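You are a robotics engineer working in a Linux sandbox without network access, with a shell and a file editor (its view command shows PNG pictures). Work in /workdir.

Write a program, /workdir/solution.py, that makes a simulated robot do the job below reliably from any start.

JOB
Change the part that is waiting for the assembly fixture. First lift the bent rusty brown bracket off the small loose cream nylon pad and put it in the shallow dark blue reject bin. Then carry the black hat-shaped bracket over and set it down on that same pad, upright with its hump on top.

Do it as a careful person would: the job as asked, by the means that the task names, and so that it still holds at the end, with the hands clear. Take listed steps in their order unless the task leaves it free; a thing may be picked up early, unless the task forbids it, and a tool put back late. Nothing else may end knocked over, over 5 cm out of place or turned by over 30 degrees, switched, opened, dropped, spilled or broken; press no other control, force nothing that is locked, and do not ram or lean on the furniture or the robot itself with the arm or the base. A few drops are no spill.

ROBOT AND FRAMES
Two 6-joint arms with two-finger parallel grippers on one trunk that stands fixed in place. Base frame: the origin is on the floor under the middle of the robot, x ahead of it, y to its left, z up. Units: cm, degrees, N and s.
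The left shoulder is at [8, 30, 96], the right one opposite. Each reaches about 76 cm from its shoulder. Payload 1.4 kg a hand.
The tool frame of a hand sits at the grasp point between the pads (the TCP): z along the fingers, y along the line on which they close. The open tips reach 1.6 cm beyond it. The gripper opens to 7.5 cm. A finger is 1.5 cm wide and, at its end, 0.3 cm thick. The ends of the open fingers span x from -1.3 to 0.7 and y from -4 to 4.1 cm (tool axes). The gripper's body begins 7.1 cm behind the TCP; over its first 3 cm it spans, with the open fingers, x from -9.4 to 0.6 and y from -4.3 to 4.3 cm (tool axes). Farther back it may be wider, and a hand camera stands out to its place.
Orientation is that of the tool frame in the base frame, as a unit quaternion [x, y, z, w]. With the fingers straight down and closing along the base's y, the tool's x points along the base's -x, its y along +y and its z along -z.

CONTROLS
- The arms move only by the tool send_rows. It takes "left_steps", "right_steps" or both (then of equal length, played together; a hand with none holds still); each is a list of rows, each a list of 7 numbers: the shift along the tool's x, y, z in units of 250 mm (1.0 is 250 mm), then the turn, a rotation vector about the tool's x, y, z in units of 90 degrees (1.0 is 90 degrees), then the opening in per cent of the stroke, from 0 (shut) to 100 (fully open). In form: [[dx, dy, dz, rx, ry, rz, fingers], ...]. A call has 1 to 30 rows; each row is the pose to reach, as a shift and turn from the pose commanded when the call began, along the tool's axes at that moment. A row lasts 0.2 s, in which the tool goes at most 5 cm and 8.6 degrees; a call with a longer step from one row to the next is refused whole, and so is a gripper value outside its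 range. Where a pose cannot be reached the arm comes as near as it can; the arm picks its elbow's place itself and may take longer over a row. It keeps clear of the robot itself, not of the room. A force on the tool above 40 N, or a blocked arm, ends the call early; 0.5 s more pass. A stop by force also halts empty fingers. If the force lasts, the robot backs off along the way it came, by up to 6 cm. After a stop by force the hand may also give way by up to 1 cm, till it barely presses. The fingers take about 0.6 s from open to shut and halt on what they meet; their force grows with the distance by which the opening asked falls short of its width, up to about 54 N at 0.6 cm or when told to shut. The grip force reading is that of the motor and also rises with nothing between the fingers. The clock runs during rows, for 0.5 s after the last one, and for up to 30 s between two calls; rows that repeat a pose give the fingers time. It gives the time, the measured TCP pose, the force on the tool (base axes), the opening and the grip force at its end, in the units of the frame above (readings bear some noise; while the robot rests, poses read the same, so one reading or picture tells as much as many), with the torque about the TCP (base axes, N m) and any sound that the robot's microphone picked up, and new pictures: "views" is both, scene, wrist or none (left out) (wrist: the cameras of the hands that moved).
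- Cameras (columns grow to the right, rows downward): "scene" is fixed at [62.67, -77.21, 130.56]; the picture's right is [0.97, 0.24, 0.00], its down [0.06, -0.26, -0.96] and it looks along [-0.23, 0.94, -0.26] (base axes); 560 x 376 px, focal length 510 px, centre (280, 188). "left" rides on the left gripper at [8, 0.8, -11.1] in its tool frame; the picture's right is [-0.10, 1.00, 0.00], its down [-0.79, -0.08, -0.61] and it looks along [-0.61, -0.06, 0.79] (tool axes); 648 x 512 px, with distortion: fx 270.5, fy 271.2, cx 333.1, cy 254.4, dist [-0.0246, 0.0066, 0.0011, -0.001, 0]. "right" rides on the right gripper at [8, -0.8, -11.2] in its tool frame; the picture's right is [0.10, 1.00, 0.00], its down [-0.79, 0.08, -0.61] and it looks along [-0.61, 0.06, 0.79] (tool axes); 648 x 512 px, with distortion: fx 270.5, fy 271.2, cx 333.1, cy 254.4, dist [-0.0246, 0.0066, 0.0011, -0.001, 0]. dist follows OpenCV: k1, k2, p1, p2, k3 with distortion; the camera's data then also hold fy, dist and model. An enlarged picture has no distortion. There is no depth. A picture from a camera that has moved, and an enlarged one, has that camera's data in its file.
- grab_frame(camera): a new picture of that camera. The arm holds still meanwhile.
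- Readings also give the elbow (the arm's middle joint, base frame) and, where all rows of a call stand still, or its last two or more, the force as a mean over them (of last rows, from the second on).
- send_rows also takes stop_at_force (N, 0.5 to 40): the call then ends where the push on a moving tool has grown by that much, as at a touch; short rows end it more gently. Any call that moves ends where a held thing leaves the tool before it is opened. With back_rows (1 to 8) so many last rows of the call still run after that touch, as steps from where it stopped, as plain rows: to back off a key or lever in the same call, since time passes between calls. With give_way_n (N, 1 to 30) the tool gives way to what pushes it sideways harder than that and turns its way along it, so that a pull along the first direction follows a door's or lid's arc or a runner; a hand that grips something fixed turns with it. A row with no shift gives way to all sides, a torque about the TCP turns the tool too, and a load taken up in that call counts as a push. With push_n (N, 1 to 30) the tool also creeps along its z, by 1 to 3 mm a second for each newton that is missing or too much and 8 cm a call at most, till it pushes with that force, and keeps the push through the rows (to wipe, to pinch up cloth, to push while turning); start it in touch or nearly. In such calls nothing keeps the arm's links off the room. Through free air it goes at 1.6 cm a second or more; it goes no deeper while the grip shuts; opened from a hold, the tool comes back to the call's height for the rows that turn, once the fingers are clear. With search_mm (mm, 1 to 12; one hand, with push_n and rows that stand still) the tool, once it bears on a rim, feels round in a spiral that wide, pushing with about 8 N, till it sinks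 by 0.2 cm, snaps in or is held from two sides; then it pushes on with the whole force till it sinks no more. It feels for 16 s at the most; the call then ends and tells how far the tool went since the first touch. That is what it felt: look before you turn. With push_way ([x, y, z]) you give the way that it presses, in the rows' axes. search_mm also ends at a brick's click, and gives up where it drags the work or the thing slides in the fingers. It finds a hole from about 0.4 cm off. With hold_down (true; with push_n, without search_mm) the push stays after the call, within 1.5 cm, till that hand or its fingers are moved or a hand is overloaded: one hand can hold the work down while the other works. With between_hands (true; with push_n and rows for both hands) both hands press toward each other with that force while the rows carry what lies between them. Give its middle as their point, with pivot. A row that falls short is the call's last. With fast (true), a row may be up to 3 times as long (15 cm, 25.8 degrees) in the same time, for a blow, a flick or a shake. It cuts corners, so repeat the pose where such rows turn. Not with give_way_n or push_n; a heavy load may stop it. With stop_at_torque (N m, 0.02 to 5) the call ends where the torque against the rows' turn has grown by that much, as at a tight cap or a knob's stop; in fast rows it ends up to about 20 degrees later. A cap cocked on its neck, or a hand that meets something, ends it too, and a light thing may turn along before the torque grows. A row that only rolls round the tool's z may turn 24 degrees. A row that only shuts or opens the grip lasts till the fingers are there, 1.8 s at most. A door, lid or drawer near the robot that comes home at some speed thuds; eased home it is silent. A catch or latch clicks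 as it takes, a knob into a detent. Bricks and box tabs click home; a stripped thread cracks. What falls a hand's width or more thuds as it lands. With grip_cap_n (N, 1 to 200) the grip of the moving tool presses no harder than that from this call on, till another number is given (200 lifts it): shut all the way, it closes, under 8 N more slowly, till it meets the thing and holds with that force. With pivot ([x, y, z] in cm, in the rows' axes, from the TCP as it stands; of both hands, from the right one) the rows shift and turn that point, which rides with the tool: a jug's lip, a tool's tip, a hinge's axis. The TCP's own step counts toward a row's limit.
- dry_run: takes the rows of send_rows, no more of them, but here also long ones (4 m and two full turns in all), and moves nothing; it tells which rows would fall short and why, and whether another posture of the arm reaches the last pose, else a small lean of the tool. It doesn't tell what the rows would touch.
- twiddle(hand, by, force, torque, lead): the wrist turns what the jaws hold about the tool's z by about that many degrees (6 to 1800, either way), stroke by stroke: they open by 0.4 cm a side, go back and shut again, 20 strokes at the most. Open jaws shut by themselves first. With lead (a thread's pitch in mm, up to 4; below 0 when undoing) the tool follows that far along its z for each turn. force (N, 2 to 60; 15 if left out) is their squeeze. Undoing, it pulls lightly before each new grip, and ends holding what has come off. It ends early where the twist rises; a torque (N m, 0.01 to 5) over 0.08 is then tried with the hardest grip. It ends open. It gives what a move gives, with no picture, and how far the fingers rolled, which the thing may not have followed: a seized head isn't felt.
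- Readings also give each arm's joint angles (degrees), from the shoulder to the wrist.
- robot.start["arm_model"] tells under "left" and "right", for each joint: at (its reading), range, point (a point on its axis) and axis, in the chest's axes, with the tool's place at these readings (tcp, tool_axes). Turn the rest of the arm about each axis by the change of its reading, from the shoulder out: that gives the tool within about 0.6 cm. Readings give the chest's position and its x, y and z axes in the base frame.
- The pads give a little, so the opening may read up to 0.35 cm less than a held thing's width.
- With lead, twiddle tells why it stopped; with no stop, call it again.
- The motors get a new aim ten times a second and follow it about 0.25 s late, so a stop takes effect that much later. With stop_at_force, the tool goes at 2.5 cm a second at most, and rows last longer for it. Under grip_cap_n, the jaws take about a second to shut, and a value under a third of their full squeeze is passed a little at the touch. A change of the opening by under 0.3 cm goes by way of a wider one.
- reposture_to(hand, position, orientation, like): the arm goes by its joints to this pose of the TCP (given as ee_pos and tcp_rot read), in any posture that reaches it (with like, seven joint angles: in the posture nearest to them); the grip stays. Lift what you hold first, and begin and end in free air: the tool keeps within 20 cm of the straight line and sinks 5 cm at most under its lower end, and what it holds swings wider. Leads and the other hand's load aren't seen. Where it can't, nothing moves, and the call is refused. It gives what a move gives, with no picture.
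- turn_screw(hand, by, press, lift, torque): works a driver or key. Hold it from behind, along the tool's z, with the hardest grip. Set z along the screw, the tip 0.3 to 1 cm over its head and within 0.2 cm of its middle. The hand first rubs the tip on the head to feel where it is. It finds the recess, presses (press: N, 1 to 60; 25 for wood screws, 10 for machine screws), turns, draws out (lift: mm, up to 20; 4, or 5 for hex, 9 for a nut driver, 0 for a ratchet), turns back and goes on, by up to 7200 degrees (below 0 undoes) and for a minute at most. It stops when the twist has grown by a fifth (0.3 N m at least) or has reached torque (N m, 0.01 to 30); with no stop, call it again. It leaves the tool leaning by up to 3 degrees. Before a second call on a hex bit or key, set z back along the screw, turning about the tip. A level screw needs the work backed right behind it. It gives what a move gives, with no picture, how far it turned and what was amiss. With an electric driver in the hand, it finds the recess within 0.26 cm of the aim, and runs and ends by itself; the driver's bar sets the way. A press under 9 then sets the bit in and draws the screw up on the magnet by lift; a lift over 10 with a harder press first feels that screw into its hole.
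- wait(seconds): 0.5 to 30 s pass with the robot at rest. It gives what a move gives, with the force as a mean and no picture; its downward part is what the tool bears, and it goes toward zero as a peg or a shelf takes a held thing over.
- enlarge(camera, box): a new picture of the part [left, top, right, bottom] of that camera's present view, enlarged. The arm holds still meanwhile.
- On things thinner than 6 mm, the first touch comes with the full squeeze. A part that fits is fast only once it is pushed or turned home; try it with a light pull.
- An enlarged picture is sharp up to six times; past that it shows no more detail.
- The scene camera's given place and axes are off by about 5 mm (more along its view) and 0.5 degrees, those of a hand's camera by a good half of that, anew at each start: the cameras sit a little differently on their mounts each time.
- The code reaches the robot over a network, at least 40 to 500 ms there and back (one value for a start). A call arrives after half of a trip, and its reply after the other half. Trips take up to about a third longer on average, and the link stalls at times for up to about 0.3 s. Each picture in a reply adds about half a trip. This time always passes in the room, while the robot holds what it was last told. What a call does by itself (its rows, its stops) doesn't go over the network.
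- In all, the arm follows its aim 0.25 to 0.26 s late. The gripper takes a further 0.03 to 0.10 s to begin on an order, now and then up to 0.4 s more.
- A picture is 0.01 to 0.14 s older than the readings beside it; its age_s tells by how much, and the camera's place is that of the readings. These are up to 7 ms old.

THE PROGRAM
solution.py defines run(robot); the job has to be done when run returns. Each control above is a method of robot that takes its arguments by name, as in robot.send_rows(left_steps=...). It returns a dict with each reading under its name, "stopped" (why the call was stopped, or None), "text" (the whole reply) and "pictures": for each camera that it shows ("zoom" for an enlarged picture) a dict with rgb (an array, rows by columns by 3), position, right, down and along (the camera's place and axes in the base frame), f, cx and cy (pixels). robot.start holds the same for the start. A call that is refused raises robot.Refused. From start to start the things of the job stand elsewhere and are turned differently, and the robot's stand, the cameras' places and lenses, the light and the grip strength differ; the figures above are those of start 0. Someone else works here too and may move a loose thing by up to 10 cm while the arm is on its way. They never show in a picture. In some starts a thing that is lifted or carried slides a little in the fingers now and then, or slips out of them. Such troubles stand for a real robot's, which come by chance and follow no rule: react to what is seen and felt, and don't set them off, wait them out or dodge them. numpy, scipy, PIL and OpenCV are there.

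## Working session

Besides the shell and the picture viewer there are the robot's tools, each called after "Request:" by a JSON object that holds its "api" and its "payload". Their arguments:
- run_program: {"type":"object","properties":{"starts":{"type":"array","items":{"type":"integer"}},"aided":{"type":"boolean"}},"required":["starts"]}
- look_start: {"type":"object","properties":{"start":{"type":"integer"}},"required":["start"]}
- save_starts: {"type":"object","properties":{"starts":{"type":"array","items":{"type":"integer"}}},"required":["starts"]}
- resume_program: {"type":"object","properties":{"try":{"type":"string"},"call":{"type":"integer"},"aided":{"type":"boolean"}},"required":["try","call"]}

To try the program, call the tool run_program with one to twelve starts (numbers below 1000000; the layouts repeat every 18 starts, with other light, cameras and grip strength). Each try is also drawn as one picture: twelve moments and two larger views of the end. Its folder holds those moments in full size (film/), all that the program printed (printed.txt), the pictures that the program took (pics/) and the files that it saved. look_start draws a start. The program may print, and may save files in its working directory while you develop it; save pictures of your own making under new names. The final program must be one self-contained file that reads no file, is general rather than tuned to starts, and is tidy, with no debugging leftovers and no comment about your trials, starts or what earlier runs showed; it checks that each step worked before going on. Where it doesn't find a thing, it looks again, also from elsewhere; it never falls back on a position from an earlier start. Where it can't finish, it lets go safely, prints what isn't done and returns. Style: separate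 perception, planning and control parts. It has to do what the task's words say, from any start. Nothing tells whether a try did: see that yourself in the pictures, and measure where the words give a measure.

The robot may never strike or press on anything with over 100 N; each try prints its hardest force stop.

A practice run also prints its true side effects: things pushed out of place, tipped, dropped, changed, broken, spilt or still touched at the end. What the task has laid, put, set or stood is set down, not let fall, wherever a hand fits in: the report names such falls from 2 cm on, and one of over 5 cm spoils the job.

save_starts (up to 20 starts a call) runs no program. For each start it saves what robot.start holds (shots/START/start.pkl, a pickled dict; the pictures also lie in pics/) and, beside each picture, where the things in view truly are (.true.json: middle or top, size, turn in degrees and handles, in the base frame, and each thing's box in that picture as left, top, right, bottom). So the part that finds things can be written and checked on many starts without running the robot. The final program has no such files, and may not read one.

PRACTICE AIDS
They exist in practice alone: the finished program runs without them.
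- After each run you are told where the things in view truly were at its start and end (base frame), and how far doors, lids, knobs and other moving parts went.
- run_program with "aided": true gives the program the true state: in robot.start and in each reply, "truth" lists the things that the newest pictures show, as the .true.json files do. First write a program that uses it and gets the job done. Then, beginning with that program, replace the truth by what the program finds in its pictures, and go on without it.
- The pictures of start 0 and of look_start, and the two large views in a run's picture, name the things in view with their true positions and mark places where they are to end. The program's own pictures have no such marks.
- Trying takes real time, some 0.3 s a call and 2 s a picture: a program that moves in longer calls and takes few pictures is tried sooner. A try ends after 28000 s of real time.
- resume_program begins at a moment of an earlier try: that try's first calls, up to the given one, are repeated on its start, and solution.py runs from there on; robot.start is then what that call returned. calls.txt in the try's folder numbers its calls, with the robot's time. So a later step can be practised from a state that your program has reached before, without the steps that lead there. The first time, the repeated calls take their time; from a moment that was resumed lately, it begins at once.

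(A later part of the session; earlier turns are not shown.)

View /workdir/dev/t.png

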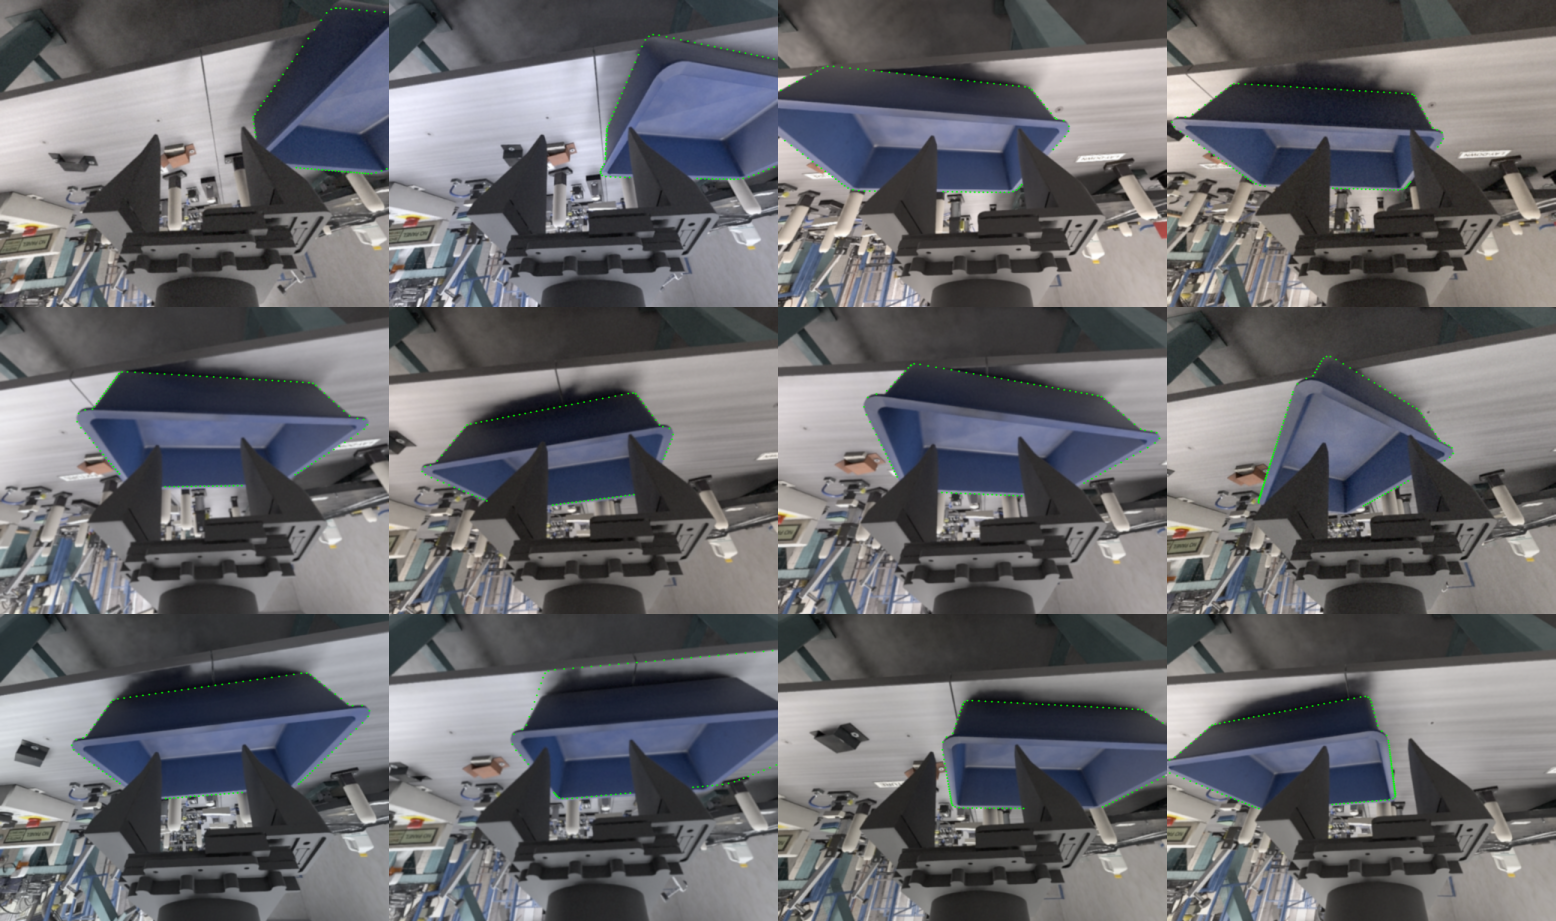

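```bash
cd /workdir; ls; ls dev; cat dev/build.sh; wc -l dev/p*.py dev/hooks.py; cat dev/p1_geometry.py dev/p2_fit.py
```

```text
dev
pics
runs
shots
solution.py
start0
A.png
B.png
C.png
D.png
base.py
build.sh
cal.py
cal2.py
cal3.py
cal4.py
cal5.py
core.py
draw.py
ed.py
hooks.py
m0.png
m1.png
mont.py
p1_geometry.py
p2_fit.py
p3_search.py
p4_state.py
p5_plan.py
p6_control.py
p7_job.py
shapefit.py
show.py
t.png
t1.py
t2.py
t3.py
t4.py
t5.py
tile.py
tri.py
util.py
z.png
cd /workdir; cat dev/p[1-9]_*.py > dev/core.py
if [ "$1" = final ]; then cp dev/core.py solution.py; else cat dev/core.py dev/hooks.py > solution.py; fi
python3 -m pyflakes dev/core.py 2>/dev/null; python3 -c "import solution"; rm -rf __pycache__
  217 dev/p1_geometry.py
  131 dev/p2_fit.py
  157 dev/p3_search.py
  204 dev/p4_state.py
  313 dev/p5_plan.py
  130 dev/p6_control.py
  253 dev/p7_job.py
   67 dev/hooks.py
 1472 total
"""Swap the part on the nylon pad: rusty bracket into the reject bin, hat bracket onto the pad.

The file has five parts: geometry and models, perception, planning, control and the job.
Lengths are in cm and angles in degrees; a pose is a 4 x 4 matrix, in the base frame unless named otherwise.
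"""
from collections import namedtuple
from functools import lru_cache
from itertools import product

import cv2
import numpy as np
from scipy.spatial import ConvexHull
from scipy.spatial.transform import Rotation

# ======================================================================================
# Geometry and models
# ======================================================================================

TABLE_Z = 90.0
STROKE = 7.5
BRACKET_WIDTH, BRACKET_HEIGHT, SHEET = 4.36, 2.2, 0.25
PAD_LENGTH, PAD_WIDTH, PAD_HEIGHT = 6.0, 4.6, 1.4
BIN_LENGTH, BIN_WIDTH, BIN_HEIGHT = 33.0, 21.0, 10.0
BIN_FLOOR, BIN_LIP, BIN_TAPER = 0.3, 0.83, 1.25
CAMERA_PLACE = (8.0, 0.0, -11.1)
SIDES = ("left", "right")


def unit(v):
    return v / np.maximum(np.linalg.norm(v, axis=-1, keepdims=True), 1e-9)


def pose(rotation, position):
    result = np.eye(4)
    result[:3, :3], result[:3, 3] = rotation, position
    return result


def shift(x=0.0, y=0.0, z=0.0):
    return pose(np.eye(3), (x, y, z))


def turn(axis, angle):
    return pose(Rotation.from_euler(axis, angle, degrees=True).as_matrix(), 0)


def raised(frame, height):
    return shift(z=height) @ frame


def inverse(frame):
    return np.linalg.inv(frame)


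def apply(frame, points):
    """Points (n x 3) moved by one pose or by each of a stack of poses."""
    return np.asarray(points) @ np.swapaxes(frame[..., :3, :3], -1, -2) + frame[..., None, :3, 3]


def offset(start, end):
    """The shift and the rotation vector, in base axes, that lead from one pose to another."""
    spin = Rotation.from_matrix(end[:3, :3] @ start[:3, :3].T).as_rotvec(degrees=True)
    return np.concatenate([end[:3, 3] - start[:3, 3], spin])


def displaced(start, by):
    spin = Rotation.from_rotvec(by[3:], degrees=True).as_matrix()
    return pose(spin @ start[:3, :3], start[:3, 3] + by[:3])


def separation(a, b):
    """Distance and angle between two poses."""
    between = offset(a, b)
    return np.linalg.norm(between[:3]), np.linalg.norm(between[3:])


def level_distance(a, b):
    return np.linalg.norm(a[..., :2, 3] - b[..., :2, 3], axis=-1)


def tilt(frame):
    return np.degrees(np.arccos(np.clip(frame[..., 2, 2], -1, 1)))


class Shape:
    """A rigid body made of convex solids, with points along its edges.

    Blunt edges show only where they form the outline. `face` is the part of the body that stands out
    in a picture, if not all of it does.
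    """

    def __init__(self, solids, edges=(), spacing=0.3, blunt=(), face=None):
        self.solids = [np.asarray(solid, float) for solid in solids]
        self.corners = np.concatenate(self.solids)
        self.radius = np.linalg.norm(self.corners, axis=1).max()
        self.face = face or self
        hulls = [np.unique(ConvexHull(solid).equations.round(5), axis=0) for solid in self.solids]
        most = max(len(planes) for planes in hulls)
        self.planes = np.array([np.resize(planes, (most, 4)) for planes in hulls])
        points, tangents, sharp = [], [], []
        for index, (a, b) in enumerate(np.asarray([*edges, *blunt], float)):
            count = max(1, round(np.linalg.norm(b - a) / spacing))
            points += [a + (b - a) * (k + 0.5) / count for k in range(count)]
            tangents += [unit(b - a)] * count
            sharp += [index < len(edges)] * count
        self.points, self.tangents, self.sharp = np.array(points), np.array(tangents), np.array(sharp)

    def plane_heights(self, points):
        flat = self.planes.reshape(-1, 4)
        return (points @ flat[:, :3].T + flat[:, 3]).reshape(points.shape[:-1] + self.planes.shape[:2])

    def distance(self, points):
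        """A lower bound on the distance of each point from the body; negative inside it."""
        return self.plane_heights(points).max(-1).min(-1)

    def blocks(self, eye, points):
        """Whether the line from the eye to each point passes through the body."""
        first, last = self.plane_heights(eye) + 0.015, self.plane_heights(points) + 0.015
        drop = np.where(first == last, 1e-9, first - last)
        enter = np.where(drop > 0, first / drop, 0).max(-1)
        leave = np.where(drop < 0, first / drop, 1).min(-1)
        return (np.maximum(enter, 0) < np.minimum(leave, 1)).any(-1)


def loop(corners):
    return list(zip(corners, np.roll(corners, 1, axis=0)))


def box(xs, ys, zs):
    return list(product(xs, ys, zs))


def rounded(half_x, half_y, z, radius=0.0):
    """The corners of a level rectangle, rounded off if a radius is given."""
    arc = np.radians([0, 30, 60, 90] if radius else [0])
    quarter = np.column_stack([half_x + radius * (np.cos(arc) - 1), half_y + radius * (np.sin(arc) - 1),
                               np.full(len(arc), z)])
    return np.concatenate([quarter, quarter[::-1] * (-1, 1, 1), quarter * (-1, -1, 1), quarter[::-1] * (1, -1, 1)])


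def bracket_shape(raised, nuts):
    """Sheet folded to a hat: x along it, y across, z to the hump.

    The tip of the +x flange is bent up by `raised`; `nuts` are the x of its weld nuts.
    """
    low, high = (SHEET - BRACKET_HEIGHT) / 2, 0.955
    middle = np.array([(-4.5, low), (-2.52, low), (-2.06, high), (2.06, high), (2.52, low), (4.5, low + raised)])
    normals = unit(np.diff(middle, axis=0)) @ [[0, 1], [-1, 0]]
    before, after = normals[[0, 0, 1, 2, 3, 4]], normals[[0, 1, 2, 3, 4, 4]]
    mitre = (before + after) / (1 + (before * after).sum(1, keepdims=True)) * SHEET / 2
    profile = np.concatenate([middle + mitre, (middle - mitre)[::-1]])
    ends = [np.insert(profile, 1, y, axis=1) for y in (BRACKET_WIDTH / 2, -BRACKET_WIDTH / 2)]
    solids = [[end[i] for end in ends for i in (k, k + 1, 10 - k, 11 - k)] for k in range(5)]
    edges = loop(ends[0]) + loop(ends[1]) + list(zip(*ends))
    for x in nuts:
        base = np.array([(x + 0.63 * np.cos(a), 0.63 * np.sin(a), low) for a in np.radians(range(0, 360, 60))])
        top = base + (0, 0, 0.52)
        solids.append([*base, *top])
        edges += loop(top)
    return Shape(solids, edges)


def pad_shape():
    """A block with its long side along x; its top is what stands out."""
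    top = rounded(PAD_LENGTH / 2 - 0.03, PAD_WIDTH / 2 - 0.03, PAD_HEIGHT / 2 - 0.07)
    sole = rounded(PAD_LENGTH / 2 - 0.03, PAD_WIDTH / 2 - 0.03, -PAD_HEIGHT / 2)
    face = Shape([[*(top + (0, 0, 0.016)), *(top - (0, 0, 0.016))]])
    return Shape([[*top, *sole]], loop(top) + loop(sole) + list(zip(top, sole)), 0.2, face=face)


def bin_shape():
    """The outside of a tapered tub with a lip round its rim; its long side lies along y."""
    def ring(wider, z, radius):
        return rounded(BIN_WIDTH / 2 + wider, BIN_LENGTH / 2 + wider, z, radius)
    rim, under = ring(BIN_LIP, 4.66, 2.0), ring(BIN_LIP, 4.3, 2.0)
    neck, sole = ring(0.0, 4.3, 1.0), ring(-BIN_TAPER, -BIN_HEIGHT / 2, 1.0)
    edges = loop(rim) + loop(under) + loop(sole) + list(zip(neck, sole))
    return Shape([[*rim, *under], [*neck, *sole]], [], 1.0, edges)


def bin_walls():
    """The four walls of the tub, which hide what lies in or behind it."""
    rings = [rounded(BIN_WIDTH / 2 + wider, BIN_LENGTH / 2 + wider, z * BIN_HEIGHT / 2)
             for wider, z in ((BIN_LIP, 1), (-0.4, 1), (-BIN_TAPER, -1), (-BIN_TAPER - 0.4, -1))]
    return Shape([[ring[corner] for ring in rings for corner in (k - 1, k)] for k in range(4)])


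def mirrored(points, gap):
    """Points of one finger, with y counted outward from its pad, placed on both fingers."""
    return [(np.asarray(points, float) + (0, gap / 2, 0)) * (1, sign, 1) for sign in (1, -1)]


def finger_shape(gap, margin=0.0):
    """Both fingers in the tool frame, thickened by `margin`; the edges are their outline in the hand camera."""
    def section(near, far, thickness, z):
        return [(near + margin, -margin, z), (near + margin, thickness + margin, z),
                (far - margin, 0.7 * thickness + margin, z), (far - margin, -margin, z)]
    tip, knee = section(0.6, -0.68, 0.2, 1.6 + margin), section(0.78, -2.8, 0.64, -1.34)
    root, base = section(0.79, -4.6, 2.03, -4.7), section(0.6, -6.0, 2.4, -7.1)
    edges = [(tip[0], tip[1]), (tip[0], tip[3]), (tip[1], knee[1]), (tip[3], knee[3]), (knee[1], root[1])]
    solids = [solid for part in (tip + knee, knee + root, root + base) for solid in mirrored(part, gap)]
    return Shape(solids, [], 0.12, np.concatenate(mirrored(edges, gap)))


@lru_cache
def hand_points(gap):
    """Points over the outside of a hand, in the tool frame: fingers, slide, barrel and camera."""
    def line(a, b, count):
        return list(np.linspace(a, b, count))
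    finger = (line((0.6, 0.2, 1.6), (0.8, 0.65, -1.3), 3) + line((0.8, 1.1, -2.4), (0.8, 2.0, -4.7), 3)
              + line((-0.7, 0.2, 1.6), (-4.6, 1.2, -4.7), 5) + line((0.8, 2.45, -6.0), (-9.0, 2.45, -6.0), 7)
              + line((0.8, 2.45, -7.4), (-9.0, 2.45, -7.4), 7) + [(0.6, -0.3, 1.6), (-0.7, -0.3, 1.6)])
    slide = (line((0.6, -4.3, -8.0), (0.6, 4.3, -8.0), 5) + line((0.6, -4.3, -10.0), (0.6, 4.3, -10.0), 5)
             + box((-9.4, -4.4), (-4.3, 4.3), (-7.1, -10.0)))
    barrel = [(2.9 * np.cos(a) - 4.4, 2.9 * np.sin(a), z) for a in np.radians(range(0, 360, 60)) for z in (-13, -17)]
    camera = box((7.2, 9.9), (-1.9, 1.9), (-10.6, -13.2)) + line((0, 0, -13.0), (6, 0, -12.0), 4)
    return np.concatenate([*mirrored(finger, gap), slide, barrel, camera])


# ======================================================================================
# Perception
# ======================================================================================

Sighting = namedtuple("Sighting", "pose support seen")


class View:
    """An undistorted picture together with its camera."""

    def __init__(self, picture, frame=None):
        self.focal = np.array([picture["f"], picture.get("fy", picture["f"])], float)
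        self.centre = np.array([picture["cx"], picture["cy"]], float) - 0.5
        rgb = np.ascontiguousarray(picture["rgb"], np.float32)
        if "dist" in picture:
            lens = np.diag([*self.focal, 1.0])
            lens[:2, 2] = self.centre
            rgb = cv2.undistort(rgb, lens, np.asarray(picture["dist"], float))
        self.rgb = cv2.GaussianBlur(rgb, (0, 0), 0.9)
        self.size = np.array(rgb.shape[1::-1])
        self.frame = camera_frame(picture) if frame is None else frame

    @property
    def eye(self):
        return self.frame[:3, 3]

    def project(self, points):
        local = (np.asarray(points) - self.eye) @ self.frame[:3, :3]
        return local[..., :2] / np.maximum(local[..., 2:], 0.5) * self.focal + self.centre

    def ray(self, pixel):
        """Direction through a pixel, scaled to a depth of one."""
        return self.frame[:3, :3] @ np.append((np.asarray(pixel) - self.centre) / self.focal, 1)

    def depth(self, point):
        return max((point - self.eye) @ self.frame[:3, 2], 0.5)

    def scale(self, point):
        """Pixels per cm at a point."""
        return self.focal[0] / self.depth(point)

    def shows(self, pixels, border=2):
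        return ((pixels >= border) & (pixels < self.size - 1 - border)).all(-1)

    def colours(self, pixels):
        return cv2.remap(self.rgb, pixels.astype(np.float32), None, cv2.INTER_LINEAR,
                         borderMode=cv2.BORDER_REPLICATE)


def camera_frame(picture):
    axes = np.column_stack([picture["right"], picture["down"], picture["along"]])
    return pose(Rotation.from_matrix(axes).as_matrix(), picture["position"])


def visible_edges(view, shape, frame, blockers=()):
    """The edge points that a view shows: places, pixels, picture normals and which lie on the outline.

    On the outline the normal points into the body.
    """
    eye = apply(inverse(frame), [view.eye])[0]
    keep = ~shape.blocks(eye, shape.points)
    points = apply(frame, shape.points)
    keep &= view.shows(view.project(points))
    for other, place in blockers:
        local = apply(inverse(place), np.vstack([view.eye, points]))
        keep &= ~other.blocks(local[0], local[1:])
    local, tangents, points = shape.points[keep], shape.tangents[keep], points[keep]
    aside = unit(np.cross(tangents, local - eye))
    ahead, behind = (shape.face.blocks(eye, eye + 4 * (local + step * aside - eye)) for step in (0.06, -0.005))
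    back, fore = (shape.face.blocks(eye, eye + 4 * (local + step * aside - eye)) for step in (-0.06, 0.005))
    aside[back & ~fore] *= -1
    pixels = view.project(points)
    along = unit(view.project(points + 0.05 * tangents @ frame[:3, :3].T) - pixels)
    inward = view.project(points + 0.05 * aside @ frame[:3, :3].T) - pixels
    normals = unit(inward - along * (inward * along).sum(1, keepdims=True))
    outline = (ahead & ~behind) | (back & ~fore)
    shown = outline | shape.sharp[keep]
    return points[shown], pixels[shown], normals[shown], outline[shown]


def edge_candidates(view, pixels, normals, outline, reach, cue):
    """Along each normal: where the picture has edges (pixels from the point) and how marked they are (0 to 1)."""
    steps = np.arange(-reach - 2, reach + 3.0)
    lines = pixels[:, None] + normals[:, None] * steps[:, None]
    along = (normals[:, ::-1] * (1, -1))[:, None]
    colour = np.mean([view.colours(lines + k * along) for k in (-3, -1.5, 0, 1.5, 3)], axis=0)
    change = (colour[:, 2:] - colour[:, :-2]) / 2
    size = np.linalg.norm(change, axis=-1)
    before, here, after = size[:, :-2], size[:, 1:-1], size[:, 2:]
    peak = (here > before) & (here >= after)
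    places = steps[2:-2] + peak * (after - before) / np.maximum(2 * (2 * here - before - after), 1e-6)
    relative = (change / (colour[:, 1:-1] + 25))[:, 1:-1]
    contrast = relative.mean(-1) ** 2 + 16 * relative.var(-1)
    strength = peak * contrast / (contrast + 0.03 ** 2)
    likeness = cue(colour[outline])
    strength[outline] *= np.clip(0.3 + 2.5 * (likeness[:, 4:] - likeness[:, :-4]), 0.15, 1)
    return places, strength


def fit_edges(view, shape, guess, spread, cue, blockers=(), slack=0.25):
    """Refine a pose until the model's edges lie on the picture's.

    `spread` is how far each of the six coordinates may stray from the guess and `slack` how far (cm)
    an edge may be from where the guess puts it. The sighting tells which share of the outline
    is in view (seen) and which share of that has an edge under it (support).
    """
    frame, stiffness = guess, np.diag(1 / np.square(np.asarray(spread, float)))
    scale = view.scale(guess[:3, 3])
    finest = max(0.8, 0.025 * scale)
    for blur in np.geomspace(max(slack * scale, 2.0), finest, 7):
        points, pixels, normals, outline = visible_edges(view, shape, frame, blockers)
        if outline.sum() < 8:
            return Sighting(guess, 0.0, 0.0)
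        places, strength = edge_candidates(view, pixels, normals, outline, int(3 * blur + 2), cue)
        slopes = np.stack([((view.project(points + 0.01 * axis) - pixels) * normals).sum(1) / 0.01
                           for axis in np.eye(3)], axis=1)
        slopes = np.hstack([slopes, np.radians(np.cross(points - frame[:3, 3], slopes))])
        strayed, step = offset(guess, frame), np.zeros(6)
        for _ in range(6):
            weights = strength * np.exp(-0.5 * ((places - (slopes @ step)[:, None]) / blur) ** 2)
            total = weights.sum(1)
            targets = (weights * places).sum(1) / np.maximum(total, 1e-9)
            trust = total / (total + 0.3) * np.where(outline, 1.0, 0.5 * finest / blur) / blur ** 2
            step = np.linalg.solve((slopes.T * trust) @ slopes + stiffness,
                                   (slopes.T * trust) @ targets - stiffness @ strayed)
        frame = displaced(frame, step)
    matched = strength * (np.abs(places - (slopes @ step)[:, None]) < 1.8 * finest)
    whole = visible_edges(view, shape, frame)[3].sum()
    return Sighting(frame, matched.max(1)[outline].mean(), outline.sum() / max(whole, 1))
```

```bash
cd /workdir; cat dev/p3_search.py dev/p4_state.py
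```

```text
def rustiness(rgb):
    return 10 * (rgb[..., 0] - rgb[..., 1]) / (rgb[..., 0] + rgb[..., 1] + 20)


def blueness(rgb):
    return 8 * (rgb[..., 2] - rgb[..., 0]) / (rgb[..., 2] + rgb[..., 0] + 20)


def darkness(rgb):
    return -2.5 * np.log(rgb.max(-1) + 10)


def creaminess(rgb):
    return 2.5 * np.log(rgb[..., 1] + 10) + 12 * (rgb[..., 1] - rgb[..., 2]) / (rgb[..., 1] + rgb[..., 2] + 20)


# A kind of thing: its cue is the measure of colour that sets it off from the table, its rests are the
# ways it can lie, and it looks the same again after a turn by its period.
Kind = namedtuple("Kind", "name shape cue rests period")
BRACKET_RESTS = (0, 180, 90, -90)
RUSTY = Kind("rusty bracket", bracket_shape(1.1, [-3.6]), rustiness, BRACKET_RESTS, 360)
HAT = Kind("hat bracket", bracket_shape(0.0, [-3.6, 3.6]), darkness, BRACKET_RESTS, 180)
PAD = Kind("pad", pad_shape(), creaminess, (0,), 180)
BIN = Kind("reject bin", bin_shape(), blueness, (0,), 180)
BIN_WALLS = bin_walls()
PALM = Shape([box((-12, 1.2), (-7, 7), (-5, -20))])


def lowest(kind, frame):
    return apply(frame, kind.shape.corners)[..., 2].min(-1)


def resting(kind, frame, height=TABLE_Z):
    """The pose raised or lowered until the thing touches a level surface."""
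    return raised(frame, height - lowest(kind, frame))


def righting(up):
    """The turn, as an offset, that makes a direction point straight up."""
    return np.append(np.zeros(3), unit(np.cross(up, (0, 0, 1))) * np.degrees(np.arccos(min(up[2], 1))))


def levelled(kind, frame, within):
    """The pose set exactly on the nearest of the thing's rests, if that is no more than `within` away."""
    up = max((frame[:3, :3] @ turn("x", rest)[2, :3] for rest in kind.rests), key=lambda axis: axis[2])
    return displaced(frame, righting(up)) if up[2] > np.cos(np.radians(within)) else frame


def likely_spots(view, kind, area, count, blockers=()):
    """The points of an area of the table where a patch of the thing's colour and size stands out most."""
    radius, height = kind.shape.radius, -lowest(kind, np.eye(4))
    grid = area + (0, 0, height + 0.4)
    grid = grid[view.shows(view.project(grid), 4)]
    for other, place in blockers:
        local = apply(inverse(place), np.vstack([view.eye, grid]))
        grid = grid[~other.blocks(local[0], local[1:])]
    if not len(grid):
        return []
    circle = np.array([(np.cos(a), np.sin(a), 0) for a in np.radians(range(0, 360, 20))])
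    rise = (unit((grid - view.eye) * (1, 1, 0)) @ circle.T)[..., None] * (0, 0, height)
    inner = kind.cue(view.colours(view.project(grid[:, None] + 0.25 * radius * circle)))
    outer = kind.cue(view.colours(view.project(grid[:, None] + 1.2 * radius * circle + rise)))
    score = np.clip(inner - np.percentile(outer, 65, axis=1)[:, None], -0.5, 2).mean(1)
    spots = []
    while len(spots) < count and score.max() > 0.25:
        spots.append(grid[score.argmax()])
        score[np.linalg.norm(grid - spots[-1], axis=1) < 1.1 * radius] = 0
    return spots


def match_outlines(view, kind, guesses, reach, blockers=()):
    """Slide each guess up to `reach` (cm) across the picture to where its outline matches best.

    Gives (score, pose) for each, the best first.
    """
    middle = guesses[0][:3, 3]
    scale = view.scale(middle)
    zoom = 30 / (kind.shape.radius * scale)
    slide = int(reach * scale * zoom) + 1
    half = slide + 48
    corner = view.project(middle) - half / zoom
    smooth = cv2.GaussianBlur(view.rgb, (0, 0), max(0.5 / zoom - 0.4, 0.1))
    patch = cv2.warpAffine(smooth, np.column_stack([np.eye(2), -corner]) * zoom, (2 * half, 2 * half),
                           borderMode=cv2.BORDER_REPLICATE)
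    down, across = np.gradient(cv2.GaussianBlur(kind.cue(patch), (0, 0), 0.7))
    strength, direction = np.tanh(np.hypot(across, down) / 0.25), np.arctan2(down, across)
    responses = np.array([strength * np.maximum(np.cos(direction - k * np.pi / 8), 0) ** 6 for k in range(16)])
    windows = np.lib.stride_tricks.sliding_window_view(responses, (2 * slide + 1,) * 2, axis=(1, 2))
    matches = []
    for guess in guesses:
        _, pixels, normals, outline = visible_edges(view, kind.shape, guess, blockers)
        cells = np.rint((pixels[outline] - corner) * zoom).astype(int) - slide
        cells, first = np.unique(np.clip(cells, 0, windows.shape[1] - 1), axis=0, return_index=True)
        if len(cells) < 8:
            continue
        ways = np.rint(np.arctan2(*normals[outline][first].T[::-1]) * 8 / np.pi).astype(int) % 16
        scores = windows[ways, cells[:, 1], cells[:, 0]].mean(0)
        moved = (np.array(np.unravel_index(scores.argmax(), scores.shape))[::-1] - slide) / zoom
        place = view.eye + view.ray(view.project(guess[:3, 3]) + moved) * view.depth(guess[:3, 3])
        matches.append((scores.max(), pose(guess[:3, :3], place)))
    return sorted(matches, key=lambda match: -match[0])


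def best_fit(view, kind, guesses, reach, spread, blockers=(), tries=3):
    """The best supported sighting that any of the guesses leads to."""
    best = Sighting(guesses[0], 0.0, 0.0)
    for _, start in match_outlines(view, kind, guesses, reach, blockers)[:tries]:
        found = fit_edges(view, kind.shape, start, spread, kind.cue, blockers, 0.045 * kind.shape.radius)
        best = max(best, found, key=lambda sighting: sighting.support)
    return best


def lying_at(kind, spot, step):
    """Poses of a thing at a spot of the table: on each of its rests, turned in steps."""
    attitudes = [turn("x", rest) for rest in kind.rests]
    if kind is RUSTY:
        attitudes.append(turn("y", -10))
    return [resting(kind, shift(*spot) @ turn("z", yaw) @ attitude)
            for attitude in attitudes for yaw in range(0, kind.period, step)]


def ranked_spots(view, kind, area, blockers=()):
    """Likely spots in a wide picture, ordered by how well the thing's outline matches there."""
    ranked = []
    for spot in likely_spots(view, kind, area, 8, blockers):
        matches = match_outlines(view, kind, lying_at(kind, spot, 30), 0.5 * kind.shape.radius)
        if matches:
            score, frame = matches[0]
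            sight = frame[:3, 3] - view.eye
            ranked.append((score, view.eye + sight * (resting(kind, frame)[2, 3] - view.eye[2]) / sight[2]))
    return [spot for _, spot in sorted(ranked, key=lambda item: -item[0])]


def identify(view, kind, spot, blockers=()):
    """Find how a thing lies near a spot, knowing nothing else about it."""
    sway = 10 if len(kind.rests) > 1 else 1
    spread = (1, 1, 1, sway, sway, 10)
    found = best_fit(view, kind, lying_at(kind, spot, 10), 0.6 * kind.shape.radius, spread, blockers, tries=8)
    return max(found, track(view, kind, found.pose, 0.5, blockers, sway), key=lambda sighting: sighting.support)


def track(view, kind, guess, reach, blockers=(), sway=5):
    """Find a thing that lies about as guessed, up to `reach` away."""
    sight = guess[:3, 3] - view.eye
    stretch = unit(sight) * min(0.07 * np.linalg.norm(sight), 2.0)
    guesses = [displaced(guess, np.append(far * stretch, (0, 0, yaw))) for far in (0, -1, 1) for yaw in (0, -6, 6)]
    return best_fit(view, kind, guesses, reach, (1, 1, 1, sway, sway, 6), blockers)


def finger_offset(view, gap):
    """Where a view in the tool frame shows the fingers, against where they should be; None if unclear."""
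    fingers = Kind("fingers", finger_shape(gap), darkness, (), 360)
    guesses = [shift(*view.frame[:3, 2] * far) for far in (0, -0.5, 0.5)]
    found = best_fit(view, fingers, guesses, 0.6, (0.3, 0.3, 0.3, 0.05, 0.05, 0.05))
    return found.pose if found.support > 0.5 else None


class Tool:
    """Where a hand is: its readings, corrected by what its camera has shown of their error."""

    def __init__(self, start, side):
        self.side = side
        self.twist, self.drift = np.eye(4), np.eye(4)
        self.held, self.grip = None, None
        self.read(start)

    def read(self, reply):
        rotation = Rotation.from_quat(reply[f"{self.side}_tcp_rot"]).as_matrix()
        self.reading = pose(rotation, reply[f"{self.side}_ee_pos"])
        self.gap = reply[f"{self.side}_finger_gap"]

    @property
    def frame(self):
        return self.drift @ self.reading @ self.twist

    @property
    def load(self):
        """The pose of the held thing; the grip is the tool's pose in that thing's frame."""
        return self.frame @ inverse(self.grip)

    def as_read(self, frames):
        return inverse(self.drift) @ frames @ inverse(self.twist)

    def align(self, seen, known):
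        """Correct the hand's pose by a thing seen from it; gives the thing's pose, or None if they don't agree.

        A difference too large for an error of the readings means that the thing has slid. Then only its slope
        and its height tell about the hand.
        """
        relative = inverse(self.frame) @ seen
        upright = displaced(self.frame, righting(seen[:3, :3] @ known[2, :3]))
        slid = raised(upright, known[2, 3] - (upright @ relative)[2, 3])
        for frame, most in ((known @ inverse(relative), (2.5, 10)), (slid, (3.2, 14))):
            if np.less(separation(self.reading, frame), most).all():
                self.twist = pose(self.reading[:3, :3].T @ frame[:3, :3], 0)
                self.drift = shift(*(frame - self.reading)[:3, 3])
                return frame @ relative
        return None


class Camera:
    """The scene camera, and what it shares with those on the hands."""

    def __init__(self, robot, name):
        self.robot, self.name = robot, name
        self.wide = View(robot.start["pictures"][name])
        self.place = self.wide.frame

    @property
    def frame(self):
        return self.place

    def blockers(self):
        return []

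    def view(self, picture):
        return View(picture, self.frame)

    def grab(self):
        return self.view(self.robot.grab_frame(camera=self.name)["pictures"][self.name])

    def zoom(self, point, radius):
        """An enlarged view of what lies within a radius of a point."""
        self.wide.frame = self.frame
        size = self.wide.size
        extent = size * np.clip(2 * radius * self.wide.scale(point) / size.mean(), 1 / 6, 0.95)
        corner = np.clip(self.wide.project(point) - extent / 2, 0, size - extent)
        reply = self.robot.enlarge(camera=self.name, box=[int(v) for v in (*corner, *(corner + extent))])
        return self.view(reply["pictures"]["zoom"])


class HandCamera(Camera):
    """A camera on a hand; it learns how it sits on its mount from where it sees the fingers."""

    def __init__(self, robot, tool):
        super().__init__(robot, tool.side)
        self.tool = tool
        self.mount = inverse(tool.reading) @ self.place
        self.offsets = []

    @property
    def frame(self):
        error = np.median(self.offsets, axis=0) if self.offsets else np.zeros(3)
        return self.tool.frame @ shift(*-error) @ self.mount

    def blockers(self):
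        return [(finger_shape(self.tool.gap, 0.12), self.tool.frame), (PALM, self.tool.frame)]

    def view(self, picture):
        self.tool.reading = camera_frame(picture) @ inverse(self.mount)
        fingers_free = not self.tool.held and self.tool.gap > 6 and self.tool.frame[2, 3] > TABLE_Z + 3.8
        if fingers_free and "dist" not in picture:
            found = finger_offset(View(picture, self.mount), self.tool.gap)
            if found is not None:
                self.offsets.append(found[:3, 3])
        return super().view(picture)


def box_distance(local, half):
    """Distance of points from a box round the origin; negative inside it."""
    beyond = np.array([np.abs(local[..., axis]) - size for axis, size in enumerate(half)])
    return np.sqrt(np.square(np.maximum(beyond, 0)).sum(0)) + np.minimum(beyond.max(0), 0)


class Bench:
    """Where the things were last seen. The fixture begins at x = back, a little behind the pad."""

    DEPTH = 22.0
    FIXTURE_TOP = TABLE_Z + 17

    def __init__(self):
        self.poses = {}
        self.back = None

    def local(self, kind, points):
        return apply(inverse(self.poses[kind]), points)

    def bin_outline(self, points):
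        """Level distance of points from the bin's mouth; negative inside it."""
        return box_distance(self.local(BIN, points)[..., :2], np.array([BIN_WIDTH, BIN_LENGTH]) / 2 - 1.2) - 1.2

    def in_bin(self, frame):
        return BIN in self.poses and self.bin_outline([frame[:3, 3]])[0] < 0 and frame[2, 3] < TABLE_Z + BIN_HEIGHT - 3

    def area(self, kind):
        """The points of the table where a thing could be."""
        xs = np.arange(26.0, 82) if self.back is None else np.arange(self.back - self.DEPTH - 2, self.back + 8)
        grid = np.array(box(xs, np.arange(-62.0, 72), [TABLE_Z]))
        return grid[self.bin_outline(grid) > 0] if kind in (HAT, PAD) else grid

    def blockers(self, *but):
        return [(BIN_WALLS if kind is BIN else kind.shape, frame) for kind, frame in self.poses.items()
                if kind not in but]

    def grounded(self, kind, frame, within):
        """The pose levelled and set on the nearest surface that can bear the thing there."""
        frame = levelled(kind, frame, within)
        surfaces = [TABLE_Z]
        if kind in (RUSTY, HAT) and self.in_bin(frame):
            surfaces = [TABLE_Z + BIN_FLOOR]
        elif kind in (RUSTY, HAT) and PAD in self.poses and level_distance(frame, self.poses[PAD]) < 3:
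            surfaces.append(TABLE_Z + PAD_HEIGHT)
        return resting(kind, frame, min(surfaces, key=lambda height: abs(height - lowest(kind, frame))))

    def distance(self, kind, points):
        """Distance of points from a thing; from the bin, that from its walls and the space under its lip."""
        if kind is not BIN:
            low, high = kind.shape.corners.min(0), kind.shape.corners.max(0)
            return box_distance(self.local(kind, points) - (low + high) / 2, (high - low) / 2)
        outline, above = self.bin_outline(points), points[..., 2] - TABLE_Z - BIN_HEIGHT
        beside = np.maximum(outline - BIN_LIP, BIN_TAPER * np.minimum(above, 0) / BIN_HEIGHT - 0.4 - outline)
        return np.hypot(np.maximum(beside, 0), np.maximum(above, 0)) + np.minimum(np.maximum(beside, above), 0)

    def fixture_distance(self, points):
        """Distance of points from the fixture, which leaves some room round each small thing."""
        room = np.maximum(self.back - points[..., 0], points[..., 2] - self.FIXTURE_TOP)
        for kind, frame in self.poses.items():
            if kind is not BIN and not self.in_bin(frame):
                room = np.maximum(room, -box_distance(points[..., :2] - frame[:2, 3], np.array([8, 12])))
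        return room


CLEAR, PLAUSIBLE = 0.68, 0.5


def shown(found, support=PLAUSIBLE, seen=0.35):
    return found.support > support and found.seen > seen


def search(camera, bench, kind, blockers=()):
    """Look for a thing in all that a camera sees of the table."""
    view, best = camera.grab(), Sighting(None, 0.0, 0.0)
    blockers = [*blockers, *camera.blockers(), *bench.blockers(kind, PAD)]
    for spot in ranked_spots(view, kind, bench.area(kind), blockers)[:4]:
        found = identify(camera.zoom(spot, 1.8 * kind.shape.radius), kind, spot, blockers)
        if shown(found, best.support, 0.55) and abs(lowest(kind, found.pose) - TABLE_Z) < 3.5:
            best = found
        if shown(best, CLEAR):
            break
    return best


def pad_under(rusty):
    """Where the pad is while the rusty bracket sits astride it."""
    yaw = np.degrees(np.arctan2(rusty[1, 0], rusty[0, 0]))
    return resting(PAD, shift(*rusty[:3, 3]) @ turn("z", yaw) @ shift(x=0.2) @ turn("z", 90))


def regauge(view, camera):
    """Measure how the held thing sits in the fingers now; False if the view doesn't show it."""
    tool = camera.tool
    found = track(view, tool.held, tool.load, 1.0, camera.blockers())
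    if not shown(found, CLEAR):
        swung = [tool.frame @ turn("y", angle) @ inverse(tool.grip) for angle in range(-40, 41, 8)]
        wider = best_fit(view, tool.held, swung, 2.0, (1, 1, 1, 8, 8, 8), camera.blockers())
        found = max(found, wider, key=lambda sighting: sighting.support)
    if shown(found):
        tool.grip = inverse(found.pose) @ tool.frame
    return shown(found)
```

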